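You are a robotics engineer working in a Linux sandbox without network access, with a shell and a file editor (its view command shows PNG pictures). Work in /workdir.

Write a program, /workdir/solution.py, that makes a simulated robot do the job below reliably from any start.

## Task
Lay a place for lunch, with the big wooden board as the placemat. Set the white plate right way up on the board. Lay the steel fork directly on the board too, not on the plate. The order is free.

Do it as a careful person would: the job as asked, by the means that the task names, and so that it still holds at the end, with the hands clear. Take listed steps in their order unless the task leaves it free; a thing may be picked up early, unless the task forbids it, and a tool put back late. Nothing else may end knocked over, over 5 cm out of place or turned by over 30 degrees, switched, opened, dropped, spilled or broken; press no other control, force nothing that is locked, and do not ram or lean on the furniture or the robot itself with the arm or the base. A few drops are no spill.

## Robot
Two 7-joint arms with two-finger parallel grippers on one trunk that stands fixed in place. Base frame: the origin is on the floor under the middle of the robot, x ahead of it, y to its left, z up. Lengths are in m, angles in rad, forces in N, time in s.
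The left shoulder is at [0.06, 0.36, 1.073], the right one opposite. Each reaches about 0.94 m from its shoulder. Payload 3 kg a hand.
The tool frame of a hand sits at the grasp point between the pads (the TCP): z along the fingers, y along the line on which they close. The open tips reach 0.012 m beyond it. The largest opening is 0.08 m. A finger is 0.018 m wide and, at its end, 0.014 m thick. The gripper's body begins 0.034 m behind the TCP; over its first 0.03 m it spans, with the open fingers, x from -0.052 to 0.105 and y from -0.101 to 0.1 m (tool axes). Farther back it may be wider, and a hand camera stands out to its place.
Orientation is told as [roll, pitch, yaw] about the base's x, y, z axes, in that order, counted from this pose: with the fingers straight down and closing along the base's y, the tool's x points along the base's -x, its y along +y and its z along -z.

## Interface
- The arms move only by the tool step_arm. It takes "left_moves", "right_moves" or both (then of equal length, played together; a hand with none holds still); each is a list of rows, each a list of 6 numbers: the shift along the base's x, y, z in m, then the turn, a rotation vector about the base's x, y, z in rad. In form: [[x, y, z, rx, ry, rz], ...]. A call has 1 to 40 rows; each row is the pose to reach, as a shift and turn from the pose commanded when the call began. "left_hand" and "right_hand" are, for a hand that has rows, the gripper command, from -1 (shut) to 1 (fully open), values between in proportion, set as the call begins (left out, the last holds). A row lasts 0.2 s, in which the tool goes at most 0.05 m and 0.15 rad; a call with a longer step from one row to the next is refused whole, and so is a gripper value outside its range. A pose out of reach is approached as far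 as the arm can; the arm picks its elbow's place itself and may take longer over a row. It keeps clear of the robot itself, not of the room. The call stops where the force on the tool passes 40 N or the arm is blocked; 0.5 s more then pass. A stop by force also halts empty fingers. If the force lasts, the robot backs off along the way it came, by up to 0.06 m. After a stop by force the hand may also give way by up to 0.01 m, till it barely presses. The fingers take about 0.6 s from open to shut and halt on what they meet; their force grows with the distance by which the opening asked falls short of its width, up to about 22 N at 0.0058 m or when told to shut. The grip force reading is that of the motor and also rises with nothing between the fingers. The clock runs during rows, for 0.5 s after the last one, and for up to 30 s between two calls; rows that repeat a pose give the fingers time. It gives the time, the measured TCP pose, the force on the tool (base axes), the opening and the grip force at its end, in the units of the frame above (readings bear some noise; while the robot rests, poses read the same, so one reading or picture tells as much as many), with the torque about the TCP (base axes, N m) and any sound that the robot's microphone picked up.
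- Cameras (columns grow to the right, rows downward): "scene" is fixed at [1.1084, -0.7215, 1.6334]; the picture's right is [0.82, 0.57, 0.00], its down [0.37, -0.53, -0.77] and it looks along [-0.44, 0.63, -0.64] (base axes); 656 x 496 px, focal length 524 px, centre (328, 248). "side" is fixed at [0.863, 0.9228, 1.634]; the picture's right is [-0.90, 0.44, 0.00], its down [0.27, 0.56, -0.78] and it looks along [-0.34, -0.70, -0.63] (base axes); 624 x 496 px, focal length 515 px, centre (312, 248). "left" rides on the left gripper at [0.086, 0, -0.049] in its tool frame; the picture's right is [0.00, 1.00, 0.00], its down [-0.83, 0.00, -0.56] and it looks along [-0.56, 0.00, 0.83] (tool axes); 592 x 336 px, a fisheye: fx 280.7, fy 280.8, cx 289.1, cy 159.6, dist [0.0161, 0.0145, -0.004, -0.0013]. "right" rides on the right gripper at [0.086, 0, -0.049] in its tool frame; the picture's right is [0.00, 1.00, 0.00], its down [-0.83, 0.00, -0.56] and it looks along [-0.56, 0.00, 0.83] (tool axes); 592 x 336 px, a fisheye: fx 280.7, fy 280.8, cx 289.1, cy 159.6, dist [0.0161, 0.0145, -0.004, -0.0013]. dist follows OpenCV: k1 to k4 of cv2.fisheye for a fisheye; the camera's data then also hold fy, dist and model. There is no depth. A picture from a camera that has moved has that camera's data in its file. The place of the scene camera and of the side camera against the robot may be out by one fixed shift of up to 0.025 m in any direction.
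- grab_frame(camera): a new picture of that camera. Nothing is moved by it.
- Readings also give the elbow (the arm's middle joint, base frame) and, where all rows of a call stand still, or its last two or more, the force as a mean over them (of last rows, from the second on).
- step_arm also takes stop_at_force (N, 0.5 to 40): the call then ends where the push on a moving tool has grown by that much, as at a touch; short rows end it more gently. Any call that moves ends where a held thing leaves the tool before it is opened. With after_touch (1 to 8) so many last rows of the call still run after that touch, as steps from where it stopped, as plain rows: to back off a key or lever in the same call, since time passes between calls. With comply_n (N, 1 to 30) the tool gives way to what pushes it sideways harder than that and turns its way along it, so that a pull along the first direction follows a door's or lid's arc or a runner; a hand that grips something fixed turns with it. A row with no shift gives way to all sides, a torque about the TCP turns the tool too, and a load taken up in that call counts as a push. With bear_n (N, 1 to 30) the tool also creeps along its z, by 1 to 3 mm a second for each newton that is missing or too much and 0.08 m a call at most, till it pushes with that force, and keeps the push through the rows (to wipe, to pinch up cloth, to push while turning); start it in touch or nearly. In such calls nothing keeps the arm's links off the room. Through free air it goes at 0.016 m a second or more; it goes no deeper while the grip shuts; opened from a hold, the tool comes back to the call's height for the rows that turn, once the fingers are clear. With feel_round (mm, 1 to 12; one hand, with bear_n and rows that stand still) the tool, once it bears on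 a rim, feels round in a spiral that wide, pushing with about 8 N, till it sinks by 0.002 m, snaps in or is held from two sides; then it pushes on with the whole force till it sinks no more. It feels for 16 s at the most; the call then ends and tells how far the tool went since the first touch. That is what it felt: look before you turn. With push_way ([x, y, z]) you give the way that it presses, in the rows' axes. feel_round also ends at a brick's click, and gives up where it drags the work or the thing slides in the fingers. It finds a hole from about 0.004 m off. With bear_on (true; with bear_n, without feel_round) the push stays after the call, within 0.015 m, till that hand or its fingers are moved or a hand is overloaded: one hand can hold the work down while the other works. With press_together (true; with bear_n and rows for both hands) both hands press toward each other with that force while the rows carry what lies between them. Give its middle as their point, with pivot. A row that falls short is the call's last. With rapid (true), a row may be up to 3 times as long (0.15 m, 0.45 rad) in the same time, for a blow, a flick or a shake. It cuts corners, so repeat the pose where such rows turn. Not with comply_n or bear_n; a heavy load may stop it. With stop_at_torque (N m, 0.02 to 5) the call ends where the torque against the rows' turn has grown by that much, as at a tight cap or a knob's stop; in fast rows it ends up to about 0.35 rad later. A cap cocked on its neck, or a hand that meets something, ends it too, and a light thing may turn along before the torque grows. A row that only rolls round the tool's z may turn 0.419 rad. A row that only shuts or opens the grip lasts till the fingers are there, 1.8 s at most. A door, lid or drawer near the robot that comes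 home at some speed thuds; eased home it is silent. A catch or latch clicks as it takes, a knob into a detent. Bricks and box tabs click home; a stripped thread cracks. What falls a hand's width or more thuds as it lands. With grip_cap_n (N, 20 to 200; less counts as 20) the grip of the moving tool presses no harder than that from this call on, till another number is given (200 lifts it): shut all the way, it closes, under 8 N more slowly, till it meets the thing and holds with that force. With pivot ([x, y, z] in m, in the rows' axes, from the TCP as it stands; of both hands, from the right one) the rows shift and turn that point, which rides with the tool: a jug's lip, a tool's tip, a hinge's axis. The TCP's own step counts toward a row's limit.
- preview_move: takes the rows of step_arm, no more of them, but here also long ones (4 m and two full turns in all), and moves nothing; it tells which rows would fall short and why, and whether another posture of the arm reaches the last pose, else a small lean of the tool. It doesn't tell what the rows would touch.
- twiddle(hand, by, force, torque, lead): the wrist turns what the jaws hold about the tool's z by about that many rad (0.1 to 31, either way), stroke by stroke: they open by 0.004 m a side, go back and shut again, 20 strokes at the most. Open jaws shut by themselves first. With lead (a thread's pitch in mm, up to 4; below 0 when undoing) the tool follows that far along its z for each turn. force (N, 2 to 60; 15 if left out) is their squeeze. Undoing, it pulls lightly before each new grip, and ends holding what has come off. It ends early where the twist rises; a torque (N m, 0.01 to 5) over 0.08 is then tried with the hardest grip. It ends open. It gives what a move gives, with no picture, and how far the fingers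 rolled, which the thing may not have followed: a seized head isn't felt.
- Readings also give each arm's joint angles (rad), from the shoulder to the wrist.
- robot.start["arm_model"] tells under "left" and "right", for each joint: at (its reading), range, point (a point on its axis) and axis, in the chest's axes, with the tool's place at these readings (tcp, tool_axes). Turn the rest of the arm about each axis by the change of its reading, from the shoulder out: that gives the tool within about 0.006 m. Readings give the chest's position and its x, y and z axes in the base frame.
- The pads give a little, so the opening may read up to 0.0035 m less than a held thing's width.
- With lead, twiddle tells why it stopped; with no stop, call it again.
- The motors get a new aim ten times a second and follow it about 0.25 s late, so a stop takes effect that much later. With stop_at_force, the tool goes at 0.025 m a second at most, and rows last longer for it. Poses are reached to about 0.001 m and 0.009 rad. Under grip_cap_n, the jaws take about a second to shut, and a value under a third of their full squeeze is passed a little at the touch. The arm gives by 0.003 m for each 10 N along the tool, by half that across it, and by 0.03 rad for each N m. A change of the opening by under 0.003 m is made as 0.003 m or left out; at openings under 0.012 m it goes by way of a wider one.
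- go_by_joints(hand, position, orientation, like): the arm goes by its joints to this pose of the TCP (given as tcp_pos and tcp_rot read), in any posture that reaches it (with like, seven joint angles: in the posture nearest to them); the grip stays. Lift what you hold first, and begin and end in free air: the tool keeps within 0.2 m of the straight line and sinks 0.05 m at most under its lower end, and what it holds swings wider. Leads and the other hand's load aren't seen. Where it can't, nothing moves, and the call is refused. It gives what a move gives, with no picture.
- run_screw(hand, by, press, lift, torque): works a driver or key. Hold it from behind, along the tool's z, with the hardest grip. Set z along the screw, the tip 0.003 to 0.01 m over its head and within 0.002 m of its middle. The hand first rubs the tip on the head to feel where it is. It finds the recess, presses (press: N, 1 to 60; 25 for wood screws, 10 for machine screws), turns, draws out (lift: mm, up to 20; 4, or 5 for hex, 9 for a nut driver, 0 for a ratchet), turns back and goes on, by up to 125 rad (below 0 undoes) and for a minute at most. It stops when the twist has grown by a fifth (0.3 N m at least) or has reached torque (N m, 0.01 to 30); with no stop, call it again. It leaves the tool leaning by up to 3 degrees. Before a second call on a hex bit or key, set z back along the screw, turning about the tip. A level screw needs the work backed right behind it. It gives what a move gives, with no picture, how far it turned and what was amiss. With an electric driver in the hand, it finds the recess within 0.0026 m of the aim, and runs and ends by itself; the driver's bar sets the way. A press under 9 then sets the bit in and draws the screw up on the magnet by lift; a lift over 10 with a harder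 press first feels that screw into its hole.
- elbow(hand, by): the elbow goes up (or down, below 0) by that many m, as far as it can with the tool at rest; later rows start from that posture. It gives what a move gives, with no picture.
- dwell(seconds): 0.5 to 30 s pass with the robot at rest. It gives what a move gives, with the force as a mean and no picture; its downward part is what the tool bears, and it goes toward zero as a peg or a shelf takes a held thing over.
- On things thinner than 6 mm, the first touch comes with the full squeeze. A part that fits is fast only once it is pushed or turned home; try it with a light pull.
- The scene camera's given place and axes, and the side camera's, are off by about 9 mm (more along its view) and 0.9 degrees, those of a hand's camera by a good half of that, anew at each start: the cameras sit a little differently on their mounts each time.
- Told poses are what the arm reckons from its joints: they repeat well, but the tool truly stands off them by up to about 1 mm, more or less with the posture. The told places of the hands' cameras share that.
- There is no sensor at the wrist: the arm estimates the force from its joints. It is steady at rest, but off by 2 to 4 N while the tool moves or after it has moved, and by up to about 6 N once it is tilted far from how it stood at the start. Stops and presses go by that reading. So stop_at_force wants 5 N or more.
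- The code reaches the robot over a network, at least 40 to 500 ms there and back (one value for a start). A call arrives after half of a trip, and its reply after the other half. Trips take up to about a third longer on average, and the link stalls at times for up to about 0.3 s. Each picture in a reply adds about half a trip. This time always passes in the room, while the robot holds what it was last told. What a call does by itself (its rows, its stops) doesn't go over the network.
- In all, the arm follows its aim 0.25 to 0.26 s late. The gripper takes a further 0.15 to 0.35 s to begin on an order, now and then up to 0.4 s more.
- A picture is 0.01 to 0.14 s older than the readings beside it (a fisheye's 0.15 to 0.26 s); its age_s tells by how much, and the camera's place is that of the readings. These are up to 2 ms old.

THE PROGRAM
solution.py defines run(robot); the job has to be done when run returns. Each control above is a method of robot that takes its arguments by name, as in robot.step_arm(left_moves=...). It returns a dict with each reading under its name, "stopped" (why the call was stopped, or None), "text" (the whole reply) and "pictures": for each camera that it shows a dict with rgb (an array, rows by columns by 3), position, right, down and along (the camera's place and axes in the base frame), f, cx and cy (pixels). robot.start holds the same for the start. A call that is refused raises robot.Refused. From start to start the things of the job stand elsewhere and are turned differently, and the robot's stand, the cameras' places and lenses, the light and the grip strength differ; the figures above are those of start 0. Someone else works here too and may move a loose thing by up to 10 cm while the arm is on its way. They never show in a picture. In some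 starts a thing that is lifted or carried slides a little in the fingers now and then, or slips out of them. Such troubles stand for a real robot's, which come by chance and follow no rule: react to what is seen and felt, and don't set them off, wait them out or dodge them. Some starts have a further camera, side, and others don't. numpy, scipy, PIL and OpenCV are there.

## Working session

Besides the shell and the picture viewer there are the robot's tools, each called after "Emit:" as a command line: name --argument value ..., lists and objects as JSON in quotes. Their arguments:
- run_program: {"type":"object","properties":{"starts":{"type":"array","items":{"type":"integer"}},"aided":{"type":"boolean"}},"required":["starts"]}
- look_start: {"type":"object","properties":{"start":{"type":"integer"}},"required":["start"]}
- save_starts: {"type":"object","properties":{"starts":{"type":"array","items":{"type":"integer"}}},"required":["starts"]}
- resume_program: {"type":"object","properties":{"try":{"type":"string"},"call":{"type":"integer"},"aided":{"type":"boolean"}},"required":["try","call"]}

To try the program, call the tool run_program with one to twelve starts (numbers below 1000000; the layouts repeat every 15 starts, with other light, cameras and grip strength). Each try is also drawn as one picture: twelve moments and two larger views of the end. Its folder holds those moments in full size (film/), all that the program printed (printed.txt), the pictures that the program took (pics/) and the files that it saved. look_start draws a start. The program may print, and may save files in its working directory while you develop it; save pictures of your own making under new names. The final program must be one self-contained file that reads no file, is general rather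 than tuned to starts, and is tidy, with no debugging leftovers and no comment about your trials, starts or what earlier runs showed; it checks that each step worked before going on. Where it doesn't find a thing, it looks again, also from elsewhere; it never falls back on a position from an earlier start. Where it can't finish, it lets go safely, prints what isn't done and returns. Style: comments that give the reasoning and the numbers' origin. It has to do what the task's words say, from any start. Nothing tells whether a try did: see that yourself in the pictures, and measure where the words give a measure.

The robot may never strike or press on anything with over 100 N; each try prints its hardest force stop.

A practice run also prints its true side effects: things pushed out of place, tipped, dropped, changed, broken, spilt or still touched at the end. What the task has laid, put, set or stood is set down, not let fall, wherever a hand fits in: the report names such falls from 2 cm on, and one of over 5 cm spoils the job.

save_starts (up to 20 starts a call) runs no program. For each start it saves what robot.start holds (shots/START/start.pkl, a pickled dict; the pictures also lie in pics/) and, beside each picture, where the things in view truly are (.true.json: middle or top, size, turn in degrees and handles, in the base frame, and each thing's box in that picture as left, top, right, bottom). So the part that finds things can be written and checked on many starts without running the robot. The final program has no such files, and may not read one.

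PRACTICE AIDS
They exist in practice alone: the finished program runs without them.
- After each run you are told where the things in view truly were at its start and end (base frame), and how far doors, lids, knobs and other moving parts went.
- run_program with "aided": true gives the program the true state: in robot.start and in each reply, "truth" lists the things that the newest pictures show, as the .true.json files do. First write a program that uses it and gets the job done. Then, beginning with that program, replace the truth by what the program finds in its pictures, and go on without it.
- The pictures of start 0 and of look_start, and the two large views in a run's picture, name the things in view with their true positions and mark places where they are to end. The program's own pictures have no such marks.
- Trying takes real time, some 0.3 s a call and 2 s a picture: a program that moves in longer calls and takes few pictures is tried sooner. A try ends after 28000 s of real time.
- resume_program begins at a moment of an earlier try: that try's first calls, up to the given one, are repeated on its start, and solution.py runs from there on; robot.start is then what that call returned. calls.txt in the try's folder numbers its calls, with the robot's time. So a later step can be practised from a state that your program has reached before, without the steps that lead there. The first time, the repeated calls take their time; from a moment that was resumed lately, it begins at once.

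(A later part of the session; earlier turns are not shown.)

```bash
cd /workdir && wc main.py && sed -n 1,420p main.py
```

```text
 1077  6732 54053 main.py
"""Lay a place for lunch: the white plate and the steel fork go onto the big wooden board.

The hand cameras are first calibrated on the counter's speckles, and the board is measured. The
plate is pinched at its rim from the side, the fork at its handle from above, and each is lowered
until it touches. Every step is checked by a picture or by the grip's width and, if it failed,
begun again with a fresh look. Lengths are in m, angles in rad, forces in N.
"""
import itertools

import cv2
import numpy as np
from scipy.optimize import least_squares
from scipy.spatial.transform import Rotation

UP = np.array([0.0, 0.0, 1.0])

# The robot, from its description, in the tool's axes.
FINGERS_DOWN = np.diag([-1.0, 1.0, -1.0])
CAMERA_PLACE = np.array([0.086, 0.0, -0.049])
CAMERA_AXES = np.array([[0.0, -0.83, -0.56], [1.0, 0.0, 0.0], [0.0, -0.56, 0.83]])
FULL_OPENING, FINGER_TIP, FINGER_THICK = 0.08, 0.012, 0.014
BODY_X, BODY_Y, BODY_Z = (-0.052, 0.105), 0.1, -0.034
SHOULDER = np.array([0.06, 0.36])  # the left one's x and y in the base frame

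# The things, measured in close pictures.
BOARD_LENGTH, BOARD_DEPTH, BOARD_THICK = 0.455, 0.282, 0.018
PLATE_RADIUS, PLATE_HEIGHT, PLATE_DEPTH = 0.0995, 0.020, 0.014
TIMER_HEIGHT = 0.057
# Along the fork, from its middle towards the tines: its half width, and the height of its top.
FORK_ALONG = np.array([-0.097, -0.055, -0.027, 0.012, 0.022, 0.042, 0.055, 0.075, 0.097])
FORK_HALF = np.array([0.005, 0.0052, 0.004, 0.0026, 0.0035, 0.012, 0.0122, 0.012, 0.011])
FORK_HIGH = np.array([0.003, 0.006, 0.008, 0.010, 0.009, 0.003, 0.003, 0.008, 0.021])


class Trouble(Exception):
    """Something that the program cannot put right."""


# ---------------------------------------------------------------- geometry

def turn(vector):
    return Rotation.from_rotvec(vector).as_matrix()


def unit(v):
    return v / np.linalg.norm(v, axis=-1, keepdims=True)


def heading(angle):
    return np.array([np.cos(angle), np.sin(angle), 0.0])


def wrap(angle):
    return (angle + np.pi) % (2 * np.pi) - np.pi


def hand_axes(twist, lean=(0.0, 0.0, 0.0)):
    """Fingers down, twisted about the vertical, then leant by a level rotation vector."""
    return turn(lean) @ turn(twist * UP) @ FINGERS_DOWN


def grid(middle, half_x, half_y, step):
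    """A level lattice of points round `middle`; its rows follow each other along x."""
    x, y = (np.arange(-round(half / step), round(half / step) + 1) * step for half in (half_x, half_y))
    return np.asarray(middle) + x[:, None, None] * heading(0) + y[None, :, None] * heading(np.pi / 2)


# ---------------------------------------------------------------- pictures

def blur(image, sigma):
    return cv2.GaussianBlur(image, (0, 0), sigma)


def saturation(rgb):
    return (rgb.max(-1) - rgb.min(-1)) / (rgb.max(-1) + 10)


def lightness(rgb):
    return np.log(rgb.mean(-1) + 25)


def warmth(rgb):
    """Red over blue. Being linear, it keeps a blurred edge of the wood in its place."""
    return (rgb[..., 0] - rgb[..., 2]) / 200


def woodness(rgb):
    """1 on wood, whose red exceeds its blue by over a quarter of their sum; 0 on grey things."""
    return np.clip((rgb[..., 0] - rgb[..., 2]) / (rgb[..., 0] + rgb[..., 2] + 15) / 0.22 - 0.2, 0, 1)


def paleness(rgb):
    """1 on the counter and the plate, shaded or not; 0 on wood, colours and the dark floor."""
    return np.clip((0.5 - saturation(rgb)) / 0.35, 0, 1) * np.clip((rgb.mean(-1) - 60) / 35, 0, 1)


def edge_field(channels, sigma, faint):
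    """Edge directions as doubled angles, so that both polarities count and speckles cancel.
    The two parts have length 1 on a clean edge and fade out where the slope is below `faint`."""
    down, right = np.gradient(np.atleast_3d(channels), axis=(0, 1))
    rr, dd, rd = (cv2.GaussianBlur((a * b).mean(2), (0, 0), sigma[1], sigmaY=sigma[0])
                  for a, b in ((right, right), (down, down), (right, down)))
    return np.float32(np.dstack([rr - dd, 2 * rd]) / (rr + dd + faint ** 2)[..., None])


class View:
    """A hand camera's picture. `mount` is that camera's error on its mount (shift and turn in its
    own axes), shared by all its pictures, so that a better estimate improves them all."""

    def __init__(self, picture, mount, opening):
        self.mount = mount
        self.rgb = np.asarray(picture["rgb"], np.float32)[..., :3]
        self.told_place = np.array(picture["position"], float)
        axes = np.column_stack([picture[key] for key in ("right", "down", "along")])
        self.told_axes = Rotation.from_matrix(axes).as_matrix()
        self.focal = np.array([picture["f"], picture["fy"]])
        self.centre = np.array([picture["cx"], picture["cy"]])
        self.dist = picture["dist"]
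        self.clear = self._unhidden(opening)
        self._balance()

    def _unhidden(self, opening):
        """All but the lens's black corners and the fingers, with room for the mount's error."""
        clear = cv2.erode(np.uint8(self.rgb.max(2) >= 4), np.ones((9, 9)))
        outline = [(-0.004, 0.017), (0.019, 0.017), (0.021, -0.004), (0.034, -0.018),
                   (0.034, -0.045), (0.004, -0.045), (-0.004, -0.012)]
        for side in (-1, 1):
            finger = [(x, side * (opening / 2 + y), z) for x in (-0.014, 0.014) for y, z in outline]
            pixels = self._pixels((np.array(finger) - CAMERA_PLACE) @ CAMERA_AXES)
            cv2.fillConvexPoly(clear, cv2.convexHull(pixels.astype(np.int32)), 0)
        return clear

    def _balance(self):
        """Take cast and exposure out: the palest unclipped pixels are counter or plate, and
        are made a grey of 200."""
        pixels = self.rgb[self.clear > 0][::7]
        pixels = pixels[pixels.max(1) < np.percentile(pixels.max(1), 99.5) - 6]
        if len(pixels) > 100:
            white = np.median(pixels[pixels.min(1) >= np.percentile(pixels.min(1), 85)], 0) + 1
            self.rgb = self.rgb * np.float32(200 / white)

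    def _bend(self, angle):
        k, square = self.dist, angle * angle
        return angle * (1 + square * (k[0] + square * (k[1] + square * (k[2] + square * k[3]))))

    def _pixels(self, local):
        off = np.hypot(local[..., :1], local[..., 1:2]) + 1e-12
        angle = np.minimum(np.arctan2(off, local[..., 2:]), 1.5)
        return self.centre + self.focal * local[..., :2] * (self._bend(angle) / off)

    @property
    def place(self):
        return self.told_place + self.told_axes @ self.mount[:3]

    @property
    def axes(self):
        return self.told_axes @ turn(self.mount[3:])

    def project(self, points):
        return self._pixels((points - self.place) @ self.axes)

    def cast(self, pixels, z):
        """Where the rays through these pixels meet the level plane at height z."""
        flat = (pixels - self.centre) / self.focal
        angle = bent = np.linalg.norm(flat, axis=-1, keepdims=True) + 1e-12
        for _ in range(5):
            angle = angle + bent - self._bend(angle)
        rays = np.concatenate([flat * np.sin(angle) / bent, np.cos(angle)], -1) @ self.axes.T
        return self.place + rays * (z - self.place[2]) / rays[..., 2:]

    def at_pixels(self, pixels):
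        """The colours at a 2-D array of pixels, and which of them show the room."""
        pixels = np.float32(pixels)
        colours = cv2.remap(self.rgb, pixels, None, cv2.INTER_LINEAR, None, cv2.BORDER_REPLICATE)
        return colours, cv2.remap(self.clear, pixels, None, cv2.INTER_NEAREST) > 0

    def sample(self, points, steep=0.4):
        """The same at points of the room. Flat rays smear what they show, so they don't count."""
        colours, seen = self.at_pixels(self.project(points))
        return colours, seen & (unit(self.place - points)[..., 2] > steep)


def fit_outline(views, outline, channel, contrast, start, spread, reaches):
    """Move the parameters from `start` till `outline(parameters, view)`, a dense chain of points,
    lies on the edges that `channel` shows within ever fewer pixels. Returns the parameters and
    the share of those edges that the chain meets; chance alone gives about half."""
    x = start = np.array(start, float)
    for reach in reaches:
        offsets = np.arange(-reach - 1, reach + 1.1, 0.5)
        found = []
        for view in views:
            chain = view.project(outline(x, view))
            normals = unit(np.gradient(chain, axis=0)[:, ::-1] * [1, -1] + 1e-9)
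            rgb, seen = view.at_pixels(chain[:, None] + offsets[:, None] * normals[:, None])
            # Averaging along the chain keeps the outline and wipes out the counter's speckles.
            strips = cv2.GaussianBlur(channel(rgb), (0, 0), 1.0, sigmaY=3.0)
            slope = np.abs(strips[:, 4:] - strips[:, :-4])
            edge = chain + offsets[2:-2][slope.argmax(1), None] * normals
            seen = seen.all(1) & (slope.max(1) > contrast)
            found.append((view, edge[seen], normals[seen], seen))

        def misses(x):
            return np.concatenate([((view.project(outline(x, view)[seen]) - edge) * normals).sum(1)
                                   for view, edge, normals, seen in found])

        if len(misses(x)) < 40:
            return x, 0.0
        for tolerance in (reach, reach / 2, reach / 4):
            weight = 1 / (1 + (misses(x) / max(tolerance, 0.8)) ** 2)
            x = least_squares(lambda x: np.r_[misses(x) * weight / 3, (x - start) / spread], x,
                              x_scale=spread).x
    return x, float(np.mean(np.abs(misses(x)) < 1.3))


# ---------------------------------------------------------------- calibration

def match_speckles(a, b, z, reach):
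    """Pixels of two views that show the same spots of the counter, whose height is about z."""
    step, half = 0.0012, 14
    points = grid((a.cast(a.centre, z) + b.cast(b.centre, z)) / 2, 0.3, 0.36, step)
    maps, usable = [], True
    for view in (a, b):
        rgb, seen = view.sample(points, 0.45)
        grey = rgb.mean(2)
        maps.append(blur(grey, 1.0) - blur(grey, 4.0))
        usable = usable & seen & (saturation(rgb) < 0.3) & (grey > 50)
    usable = cv2.erode(np.uint8(usable), np.ones((2 * half + 1,) * 2))
    wide = half + round(reach / step)
    in_a, in_b = [], []
    for i, j in itertools.product(*(range(wide, n - wide, 16) for n in usable.shape)):
        if not usable[i, j]:
            continue
        patch = maps[0][i - half:i + half + 1, j - half:j + half + 1]
        fit = cv2.matchTemplate(maps[1][i - wide:i + wide + 1, j - wide:j + wide + 1], patch,
                                cv2.TM_CCOEFF_NORMED)
        r, c = np.unravel_index(fit.argmax(), fit.shape)
        if fit[r, c] < 0.6 or min(r, c) < 1 or max(r, c) > len(fit) - 2:
            continue
        lines = np.array([fit[r - 1:r + 2, c], fit[r, c - 1:c + 2]])
        bend = 2 * lines[:, 1] - lines[:, 0] - lines[:, 2]
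        if bend.min() < 0.03:  # an edge, which slides along itself
            continue
        shift = np.array([r, c]) + (lines[:, 2] - lines[:, 0]) / (2 * bend) - (wide - half)
        in_a.append(points[i, j])
        in_b.append(points[i, j] + np.r_[shift * step, 0])
    return [(a, b, a.project(np.array(in_a)), b.project(np.array(in_b)))] if len(in_a) >= 8 else []


def fit_mount(matches, mount, z, z_spread=1e-5):
    """Set `mount` so that matched pixels meet on one level plane near z. Returns that plane's
    height and the number of matches that agree. The mount's spreads are its stated errors."""
    if not matches:
        return z, 0
    spread = np.r_[[0.004] * 3, [0.007] * 3, z_spread]

    def misses(x):
        mount[:] = x[:6]
        return np.concatenate([(a.cast(in_a, z + x[6]) - b.cast(in_b, z + x[6]))[:, :2]
                               for a, b, in_a, in_b in matches])

    x = np.r_[mount, 0.0]
    for tolerance in (0.006, 0.003, 0.0015, 0.001, 0.001):
        weight = 1 / (1 + (misses(x) ** 2).sum(1, keepdims=True) / tolerance ** 2)
        x = least_squares(lambda x: np.r_[(misses(x) * weight).ravel() / 0.003, x / spread], x,
                          x_scale=spread).x
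    return z + x[6], int((np.linalg.norm(misses(x), axis=1) < 0.0015).sum())


# ---------------------------------------------------------------- the board

class Board:
    """The middle of the board's top, and the heading of its depth, away from the robot."""

    def __init__(self, middle, yaw, score=0.0):
        self.middle, self.yaw, self.score = np.array(middle, float), wrap(2 * yaw) / 2, score
        self.back, self.left = heading(self.yaw), heading(self.yaw + np.pi / 2)
        self.counter_z = self.middle[2] - BOARD_THICK

    def local(self, points):
        return (points - self.middle) @ np.column_stack([self.back, self.left])

    def inset(self, points):
        """How far inside the board's edge the points lie; negative outside."""
        return (np.array([BOARD_DEPTH, BOARD_LENGTH]) / 2 - np.abs(self.local(points))).min(-1)

    def ground(self, points):
        """The height of the board or the counter under these points."""
        return self.counter_z + BOARD_THICK * np.clip(self.inset(points) / 0.006 + 1, 0, 1)

    def silhouette(self, view):
        """The edges as this camera sees them: of a side that faces it, the lower one."""
        chains = []
        for k in range(4):
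            out, along = heading(self.yaw + k * np.pi / 2), heading(self.yaw + (k + 1) * np.pi / 2)
            across, length = (BOARD_LENGTH, BOARD_DEPTH) if k % 2 else (BOARD_DEPTH, BOARD_LENGTH)
            middle = self.middle + out * across / 2
            middle = middle - UP * BOARD_THICK * ((view.told_place - middle) @ out > 0)
            chains.append(middle + np.outer(np.linspace(-0.48, 0.48, 70) * length, along))
        return np.concatenate(chains)


def fit_board(views, board):
    top = board.middle[2]
    x, share = fit_outline(views, lambda x, view: Board([*x[:2], top], x[2]).silhouette(view), warmth,
                           0.08, [*board.middle[:2], board.yaw], [0.02, 0.02, 0.05], (12, 6, 3))
    return Board([*x[:2], top], x[2], board.score if share > 0.55 else 0.0)


def surfaces(views, points):
    """How wooden and how pale these points look, averaged over the views that show them."""
    total, count = 0.0, 0.0
    for view in views:
        rgb, seen = view.sample(points)
        total, count = total + seen * np.array([woodness(rgb), paleness(rgb)]), count + seen
    return np.float32(total / np.maximum(count, 1))


def spot_counter_front(views, counter_z):
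    """The x of the counter's front edge: the largest step from dark floor to pale top."""
    points = grid([0.6, 0.0, counter_z], 0.25, 0.6, 0.003)
    pale = surfaces(views, points)[1].mean(1)
    return points[3 + np.convolve(pale, [1, 1, 1, 0, -1, -1, -1], "valid").argmax(), 0, 0]


def spot_board(views, counter_z):
    """The board-sized rectangle with most wood just inside and most counter just outside. The
    cupboards are of the same wood, but have counter along one side only."""
    step = 0.006
    points = grid([0.75, 0.0, counter_z + BOARD_THICK], 0.55, 0.85, step)
    wood, pale = surfaces(views, points)
    found = []
    for yaw in np.radians(np.arange(-90, 90, 3)):
        inset = Board([0, 0, 0], yaw).inset(grid([0, 0, 0], 0.3, 0.3, step))
        inside, outside = (inset > 0) & (inset < 0.04), (inset < 0) & (inset > -0.03)
        score = (cv2.filter2D(wood, -1, inside / inside.sum())
                 + cv2.filter2D(pale - wood, -1, outside / outside.sum()))
        found.append(Board(points[np.unravel_index(score.argmax(), score.shape)], yaw, score.max()))
    return fit_board(views, max(found, key=lambda board: board.score))


# ---------------------------------------------------------------- the plate

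class Plate:
    """The middle of the rim's circle, and the plate's lean as a level rotation vector."""

    def __init__(self, middle, lean=(0.0, 0.0), score=0.0):
        self.middle, self.lean, self.score = np.array(middle, float), np.array(lean, float), score
        self.axes = turn(np.r_[lean, 0.0])

    def rim(self):
        angles = np.linspace(0, 2 * np.pi, 200, endpoint=False)
        ring = PLATE_RADIUS * np.column_stack([np.cos(angles), np.sin(angles), 0 * angles])
        return self.middle + ring @ self.axes.T


def spot_plate(view, board):
    """The best plate-sized ring round a smooth, pale disc, at any likely height. A plate scores
    over 0.5, anything else under 0.2."""
    step, z = 0.002, board.counter_z + 0.05
    points = grid(view.cast(view.centre, z), 0.36, 0.45, step)
    rgb, seen = view.sample(points)
    light = lightness(rgb)
    field = edge_field(blur(light, 0.8), (1.3, 1.3), 0.006) * seen[..., None]
    rough = np.abs(blur(light, 1.0) - blur(light, 2.5))
    pale = (saturation(rgb) < 0.22) & (rgb.mean(2) > 0.45 * np.percentile(rgb.mean(2)[seen], 80))
    plain = np.float32(np.where(seen, pale * np.exp(-(rough / 0.008) ** 2), 0.3))
    found = []
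    for height in board.counter_z + np.arange(0.015, 0.125, 0.004):
        # A ring at another height shows in this plane as a ring of another size.
        scale = (view.place[2] - z) / (view.place[2] - height)
        radius = PLATE_RADIUS * scale / step
        r, c = np.mgrid[-int(radius) - 3:int(radius) + 4, -int(radius) - 3:int(radius) + 4]
        ring = np.maximum(1 - np.abs(np.hypot(r, c) - radius) / 1.5, 0)
        disc = np.hypot(r, c) < 0.92 * radius
        edges = sum(cv2.filter2D(field[..., k], -1, ring * wave(2 * np.arctan2(r, c)) / ring.sum())
                    for k, wave in enumerate((np.cos, np.sin)))
        score = edges * cv2.filter2D(plain, -1, disc / disc.sum())
        at = points[np.unravel_index(score.argmax(), score.shape)]
        found.append(Plate(view.place + (at - view.place) / scale, score=float(score.max())))
    return max(found, key=lambda plate: plate.score)


def fit_plate(views, plate):
    x, share = fit_outline(views, lambda x, view: Plate(x[:3], x[3:]).rim(), lightness, 0.015,
                           np.r_[plate.middle, plate.lean], [0.02, 0.02, 0.02, 0.15, 0.15], (10, 6, 4, 2.5))
    return Plate(x[:3], x[3:], share)


def measure_plate(view, ring):
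    """The ring that was spotted may run partly along the lip's inner edge, above all if the plate
    leans. So the fit also starts from six rings that look larger by a twentieth."""
    nearer = ring.middle + 0.05 * (view.place - ring.middle)
    starts = [ring] + [Plate(nearer + 0.012 * heading(k * np.pi / 3)) for k in range(6)]
    return max((fit_plate([view], start) for start in starts), key=lambda plate: plate.score)


# ---------------------------------------------------------------- the fork

class Fork:
    """The fork's middle, on what it lies on, and the heading of its tines."""

    def __init__(self, middle, yaw, score=0.0):
        self.middle, self.yaw, self.score = np.array(middle, float), wrap(yaw), score

    def at(self, along, across=0.0, height=0.0):
        offsets = np.stack(np.broadcast_arrays(along, across, height), -1)
        return self.middle + offsets @ turn(self.yaw * UP).T


def fork_template():
    """The fork's parts as weights in 1 mm cells: handle, neck, the two shoulders and the two pairs
    of tines, and last its surroundings; and the direction of its edges there."""
    along, across = np.mgrid[-120:121, -22:23] / 1000
    half = np.interp(along, FORK_ALONG, FORK_HALF)
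    beyond = np.abs(across) - half
    edge = np.maximum(1 - np.abs(beyond) / 0.0015, 0)
    shoulder = edge * (along > 0.022) * (along < 0.046)
    tines = (beyond < 0) & (along > 0.058) & (along < 0.095)
    beside = (beyond > 0.005) & (beyond < 0.01) & (np.abs(along) < 0.095)
    parts = [edge * (along > -0.095) * (along < -0.04), edge * (along >= -0.04) * (along < 0.018),
```

```bash
cd /workdir && sed -n 420,760p main.py
```

```text
    parts = [edge * (along > -0.095) * (along < -0.04), edge * (along >= -0.04) * (along < 0.018),
             shoulder * (across > 0), shoulder * (across < 0),
             tines * (across > 0.002), tines * (across < -0.002),
             beside | ((beyond < 0) & (np.abs(along) > 0.102))]
    slant = -2 * np.arctan(np.gradient(half, 0.001, axis=0)) * np.sign(across)
    return ([np.float32(part / part.sum()) for part in parts],
            np.float32(np.dstack([np.cos(slant), np.sin(slant)])))


(*FORK_PARTS, FORK_AROUND), FORK_EDGES = fork_template()


def fit_fork(view, fork, reach, swing, whole=True):
    """The best fit of the fork's outline within `reach` mm along it, 12 mm across it and `swing`
    of its heading. Steel mirrors light and dark alike, so only the edges' directions are used.
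    Unless the `whole` fork has to show, parts outside the picture are left out."""
    along, across = np.mgrid[-120 - reach:121 + reach, -34:35] / 1000
    found = []
    for yaw in fork.yaw + np.arange(-swing, swing + 1e-6, 0.015):
        turned = Fork(fork.middle, yaw)
        rgb, seen = view.sample(turned.at(along, across, np.interp(along, FORK_ALONG, FORK_HIGH)), 0.2)
        # Soft shadows run beside the fork and would pass for tines: only fine detail is kept.
        detail = blur(lightness(rgb), 0.6) - blur(lightness(rgb), 2.0)
        field = edge_field(detail, (1.5, 0.7), 0.02) * seen[..., None]
        shown = seen[reach:len(seen) - reach, 12:-12]
        parts = [part for part in FORK_PARTS if whole or part[shown].sum() > 0.7]
        around, *body = (cv2.matchTemplate(field, FORK_EDGES * part[..., None], cv2.TM_CCORR)
                         for part in [FORK_AROUND] + parts)
        score = (2 * np.mean(body, 0) + np.min(body, 0)) / 3 - np.maximum(around, 0) if body else 0 * around
        i, j = np.unravel_index(score.argmax(), score.shape)
        found.append(Fork(turned.at((i - reach) / 1000, (j - 12) / 1000), yaw, float(score.max())))
    return max(found, key=lambda fork: fork.score)


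def thin_steel(rgb):
    """Where an edge can be the fork's: inside the counter, or beside grey metal on wood. A median
    over 33 cells wipes the fork out and leaves the borders between surfaces."""
    ground = np.float32(cv2.medianBlur(np.uint8(np.clip(rgb, 0, 255)), 33))
    border = cv2.morphologyEx(np.log(ground + 25), cv2.MORPH_GRADIENT, np.ones((11, 11))).max(2) > 0.25
    vivid = cv2.blur(np.float32(saturation(blur(rgb, 1.5)) > 0.35), (11, 11)) > 0.15
    grey = cv2.dilate(np.uint8(saturation(blur(rgb, 1.0)) < 0.6 * saturation(ground)), np.ones((7, 7)))
    return ~border & np.where(woodness(ground) > 0.5, grey > 0, (paleness(ground) > 0.5) & ~vivid)


def spot_fork(view, board):
    """The outline's best fit, either way round, on the three clearest lone streaks of the fork's
    length. From close by a fork scores over 0.45, anything else under 0.35."""
    step = 0.00125
    points = grid(view.cast(view.centre, board.counter_z), 0.3, 0.3, step)
    points[..., 2] = board.ground(points)
    rgb, seen = view.sample(points + 0.008 * UP)
    field = edge_field(blur(np.log(rgb + 25), 0.7), (1.5, 1.5), 0.012) * (seen & thin_steel(rgb))[..., None]
    field = cv2.resize(field, None, None, 0.5, 0.5, cv2.INTER_AREA)
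    offsets = grid([0, 0, 0], 0.13, 0.13, 2 * step)
    streaks = []
    for yaw in np.radians(np.arange(0, 180, 3)):
        along, across = np.abs(offsets @ heading(yaw)), np.abs(offsets @ heading(yaw + np.pi / 2))
        on = (along < 0.095) & (across < 0.006)
        around = (along < 0.13) & (across < 0.022) & ((along > 0.105) | (across > 0.014))
        score = cv2.filter2D(field @ np.float32([np.cos(2 * yaw), -np.sin(2 * yaw)]), -1,
                             on / on.sum() - around / around.sum(), borderType=cv2.BORDER_CONSTANT)
        for _ in range(2):
            i, j = np.unravel_index(score.argmax(), score.shape)
            streaks.append(Fork(points[2 * i, 2 * j], yaw, float(score.max())))
            cv2.circle(score, (int(j), int(i)), 25, -1.0, -1)
    best = []
    for streak in sorted(streaks, key=lambda streak: -streak.score):
        if len(best) < 3 and all(np.linalg.norm(streak.middle - other.middle) > 0.06 for other in best):
            best.append(streak)
    return max((fit_fork(view, Fork(streak.middle, streak.yaw + way), 30, 0.12)
                for streak in best for way in (0, np.pi)), key=lambda fork: fork.score)


def spot_timer(views, near, counter_z):
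    """Points on the red cap of the kitchen timer, the one tall thing that stands among the cutlery."""
    points = grid([*near[:2], counter_z + TIMER_HEIGHT], 0.25, 0.25, 0.003)
    red = np.zeros(points.shape[:2], bool)
    for view in views:
        # The cap's middle lies some 6 mm under its top. Unlike wood, it has no more green than blue.
        rgb, seen = view.sample(points - 0.006 * UP, 0.55)
        r, g, b = np.moveaxis(blur(rgb, 0.7), -1, 0)
        red |= seen & (r > 1.7 * g + 10) & (g - b < 0.25 * (r - g))
    return points[cv2.morphologyEx(np.uint8(red), cv2.MORPH_OPEN, np.ones((3, 3))) > 0]


# ---------------------------------------------------------------- the arms

# Fingers that lean away from the robot reach farther, by about 0.06 for each 0.2 rad.
OUTWARD_LEANS = (0.0, 0.2, 0.4)


class Arm:
    """One arm with its hand camera. `side` is 1 for the left and -1 for its mirror image."""

    def __init__(self, robot, name):
        self.robot, self.name, self.readings = robot, name, robot.start
        self.side = 1 if name == "left" else -1
        self.mount, self.views, self.matches = np.zeros(6), [], []
        # With the fingers down, the hand twists over the range of the wrist's last joint.
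        self.twist_range = sorted(self.side * np.array(robot.start["arm_model"][name]["range"][-1]))

    @property
    def position(self):
        return np.array(self.readings[f"{self.name}_tcp_pos"], float)

    @property
    def axes(self):
        return Rotation.from_euler("xyz", self.readings[f"{self.name}_tcp_rot"]).as_matrix() @ FINGERS_DOWN

    @property
    def opening(self):
        return self.readings[f"{self.name}_grip_width"]

    @property
    def holds(self):
        """The plate's rim is 4 mm thick and the fork's neck 5 mm wide; shut on air reads 0."""
        return 0.002 < self.opening < 0.027 and self.readings[f"{self.name}_grasp_force"] > 8

    def unwrap(self, twist):
        middle = np.mean(self.twist_range)
        return middle + wrap(twist - middle)

    def nearest_twist(self, twist):
        low, high = self.twist_range
        return np.clip(self.unwrap(twist), low + 0.3, high - 0.3)

    def _angles(self, axes):
        """The twist and the lean that `hand_axes` makes these axes from."""
        way = np.cross(-UP, axes[:, 2])
        lean = way / np.sinc(np.arccos(np.clip(-axes[2, 2], -1, 1)) / np.pi)
        level = turn(-lean) @ axes @ FINGERS_DOWN
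        return np.r_[self.unwrap(np.arctan2(level[1, 0], level[0, 0])), lean]

    def _path(self, position, axes, step):
        """Poses along a straight line, twisting the way that the wrist's range allows."""
        start, end = np.r_[self.position, self._angles(self.axes)], np.r_[position, self._angles(axes)]
        way = end - start
        rows = max(np.linalg.norm(way[:3]) / step, (abs(way[3]) + np.linalg.norm(way[4:])) / 0.13, 1)
        return [(pose[:3], hand_axes(pose[3], pose[4:]))
                for pose in np.linspace(start, end, int(np.ceil(rows)) + 1)[1:]]

    def _rows(self, poses):
        return [[*map(float, position - self.position),
                 *map(float, Rotation.from_matrix(axes @ self.axes.T).as_rotvec())] for position, axes in poses]

    def _step(self, rows, opening=None, **options):
        if opening is not None:
            options[f"{self.name}_hand"] = 2 * opening / FULL_OPENING - 1
        self.readings = self.robot.step_arm(**{f"{self.name}_moves": rows}, **options)
        return self.readings["stopped"] is None

    def move(self, position, axes=None, step=0.04, opening=None, **options):
        """Go straight to this pose; tell whether it was reached."""
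        axes = self.axes if axes is None else axes
        while True:
            # 22 rows turn by less than half a circle. The last is repeated, as the arm lags by a row.
            path = self._path(position, axes, step)
            part = path[:22]
            free = self._step(self._rows(part + part[-1:]), opening, **options)
            there = np.linalg.norm(self.position - part[-1][0]) < 0.005 and np.abs(self.axes - part[-1][1]).max() < 0.06
            if not (free and there) or len(part) == len(path):
                return free and there

    def grip(self, opening):
        """Six rows cover the gripper's delay of up to 0.75 s and its travel."""
        self._step([[0.0] * 6] * 6, opening)

    def touch_down(self, z, slack=0.005, forces=(6, 9)):
        """Go down to a touch that is due at height z; tell whether it came there. The force
        estimate wanders by 4 N, so the stop is set at 6 N, and an early one is tried again."""
        for force in forces:
            self.move([*self.position[:2], z - max(slack, 0.01)], step=0.0035, stop_at_force=force)
            if self.position[2] < z + slack:
                return self.readings["stopped"] is not None
        return False

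    def rise(self, z, **options):
        if self.position[2] < z:
            self.move([*self.position[:2], z], **options)

    def reaches(self, position, axes):
        path = self._path(position, axes, 0.1)
        rows = self._rows(path[::-2][::-1])
        return "every row is in reach" in self.robot.preview_move(**{f"{self.name}_moves": rows})["text"]

    def swing(self, position, axes, joints):
        """Go to this pose in the posture nearest to these joint angles, or else in a straight line."""
        orientation = Rotation.from_matrix(axes @ FINGERS_DOWN).as_euler("xyz")
        try:
            self.readings = self.robot.go_by_joints(hand=self.name, position=[*map(float, position)],
                                                    orientation=[*map(float, orientation)], like=joints)
        except self.robot.Refused:
            self.move(position, axes)

    def draw(self, point, twist, shift):
        """Set the shut fingers on this point of a thing and slide it along. The pads grip better
        than the thing does on its support, and 6 N leave the board where it is."""
        tcp = point + FINGER_TIP * UP
        for outwards in OUTWARD_LEANS:
            axes = hand_axes(self.nearest_twist(twist), -outwards * heading(np.pi / 2))
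            if self.reaches(tcp + 0.03 * UP, axes):
                break
        self.move(tcp + 0.08 * UP, axes, opening=0.0)
        if self.move(tcp + 0.025 * UP, axes, 0.02) and self.touch_down(tcp[2], 0.012):
            self.move(self.position + shift, step=0.006, bear_n=6)

    def rest(self):
        self.readings = self.robot.dwell(seconds=0.5)

    def look(self):
        # A fisheye's picture is up to 0.26 s older than its readings: the arm has to be at rest.
        self.rest()
        picture = self.robot.grab_frame(camera=self.name)["pictures"][self.name]
        self.views.append(View(picture, self.mount, self.opening))
        return self.views[-1]

    def look_at(self, point, distance, twist=0.0, pitch=0.0):
        """A picture with `point` in its middle. A `pitch` above 0 makes the camera look more
        steeply down. Where the arm is too short, the fingers lean outwards."""
        twist = self.nearest_twist(twist)
        for outwards in OUTWARD_LEANS:
            axes = hand_axes(twist, pitch * heading(twist + np.pi / 2) - outwards * heading(np.pi / 2))
            position = point - axes @ (CAMERA_PLACE + distance * CAMERA_AXES[:, 2])
            if self.reaches(position, axes):
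                break
        self.move(position, axes, opening=FULL_OPENING)
        return self.look()


# ---------------------------------------------------------------- the counter

# Where the left camera looks to see its half of the work area, the right one mirrored: the point's
# x and y, the camera's distance, twist and pitch. The first three differ in twist by about 1 rad,
# which brings out the error of the camera's mount.
LOOKOUTS = [(0.78, 0.18, 0.42, -0.2, 0.1), (0.78, 0.38, 0.34, 1.2, 0.4), (0.78, 0.42, 0.34, -1.2, 0.4),
            (0.80, 0.42, 0.36, 0.0, 0.1), (0.72, 0.58, 0.34, 0.3, 0.2), (0.90, 0.35, 0.36, 0.0, 0.0),
            (0.62, 0.30, 0.34, 0.0, 0.4), (0.72, 0.05, 0.34, -0.8, 0.1)]


class Counter:
    """The work area that both arms share: its height `z`, the x of its `front`, and the board."""

    def __init__(self, robot):
        self.left, self.right = self.arms = Arm(robot, "left"), Arm(robot, "right")
        self.z = 0.9  # a kitchen counter's usual height, until the survey has measured it
        self.front = self.board = None

    def other(self, arm):
        return self.right if arm is self.left else self.left

    def park(self, arm):
        """Before its shoulder and well over the counter, a hand is out of the other's way."""
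        position = np.array([0.5, arm.side * 0.42, self.z + 0.3])
        if np.linalg.norm(arm.position - position) > 0.02:
            arm.rise(self.z + 0.18)
            arm.move(position, FINGERS_DOWN, opening=FULL_OPENING)

    def take_turn(self, arm):
        """Only one hand is over the counter at a time, and it sets off above the things there."""
        self.park(self.other(arm))
        arm.rise(self.z + 0.13)

    def look_out(self, arm, lookout):
        x, y, distance, twist, pitch = lookout
        return arm.look_at(np.array([x, arm.side * y, self.z]), distance, arm.side * twist, pitch)

    def search(self, arm, near):
        """Fresh pictures: of where a thing was last seen, then of the whole work area."""
        near = np.array([np.clip(near[0], 0.5, 0.9), np.clip(near[1], -0.65, 0.65), self.z])
        for twist in (0.0, -0.9):
            self.take_turn(arm)
            yield arm.look_at(near, 0.33, arm.side * twist, 0.15)
        for hand, lookout in itertools.product((arm, self.other(arm)), LOOKOUTS):
            self.take_turn(hand)
            yield self.look_out(hand, lookout)

    def calibrate(self, arm):
        """Look from three sides, and from more if too few speckles could be matched. Returns
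        the counter's height as this camera measures it."""
        z = self.z
        for count, lookout in enumerate(LOOKOUTS, 1):
            self.look_out(arm, lookout)
            if count < 3:
                continue
            for reach in (0.025, 0.006):
                arm.matches = [match for a, b in itertools.combinations(arm.views, 2)
                               for match in match_speckles(a, b, z, reach)]
                z, agreeing = fit_mount(arm.matches, arm.mount, z, 0.02)
            if agreeing >= 60 and len(arm.matches) >= 3:
                break
        self.park(arm)
        return z

    def refine(self, arm):
        """Add the newest picture to the calibration, which then suits the arm's present posture."""
        for earlier in arm.views[:3]:
            arm.matches += match_speckles(arm.views[-1], earlier, self.z, 0.006)
        fit_mount(arm.matches, arm.mount, self.z)

    def set_height(self, z):
        self.z = z
        for arm in self.arms:
            fit_mount(arm.matches, arm.mount, z)

    def feel_height(self):
        """Pictures leave the counter's height open by some 5 mm, as a camera that sits low on its
        mount sees the same as one over a high counter. A light touch on the board settles it."""
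        arm = self.left if self.board.middle[1] > 0 else self.right
        tcp = self.board.middle + arm.side * 0.12 * self.board.left - 0.02 * self.board.back + FINGER_TIP * UP
        self.take_turn(arm)
        arm.move(tcp + 0.08 * UP, FINGERS_DOWN, opening=0.02)
        if arm.move(tcp + 0.025 * UP) and arm.touch_down(tcp[2], 0.014, (9, 12)):
            self.set_height(arm.position[2] - FINGER_TIP - BOARD_THICK)
        arm.rise(self.z + 0.13)

    def survey(self):
        """Calibrate both cameras, and measure the counter and the board."""
        self.set_height(np.mean([self.calibrate(arm) for arm in self.arms]))
        views = self.find_board(self.left.views + self.right.views)
        self.feel_height()
        self.find_board(views)
        self.front = spot_counter_front(views, self.z)

    def find_board(self, views):
        """Measure the board in these pictures and as many new ones as it takes; return them all."""
        for lookout in LOOKOUTS:
            # It takes pictures from several sides to tell the board from the cupboards under it.
            if len(views) >= 6:
                board = spot_board(views, self.z)
                if board.score > 0.9:
                    self.board = board
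                    return views
            for arm in self.arms:
                self.take_turn(arm)
                views = views + [self.look_out(arm, lookout)]
        raise Trouble("the board was not found")

    def board_moved(self, view):
        """Whether 30 square cm of the counter round the board's place show wood. The first 2 cm
        are left out, as the board's sides hide them."""
        step = 0.005
```

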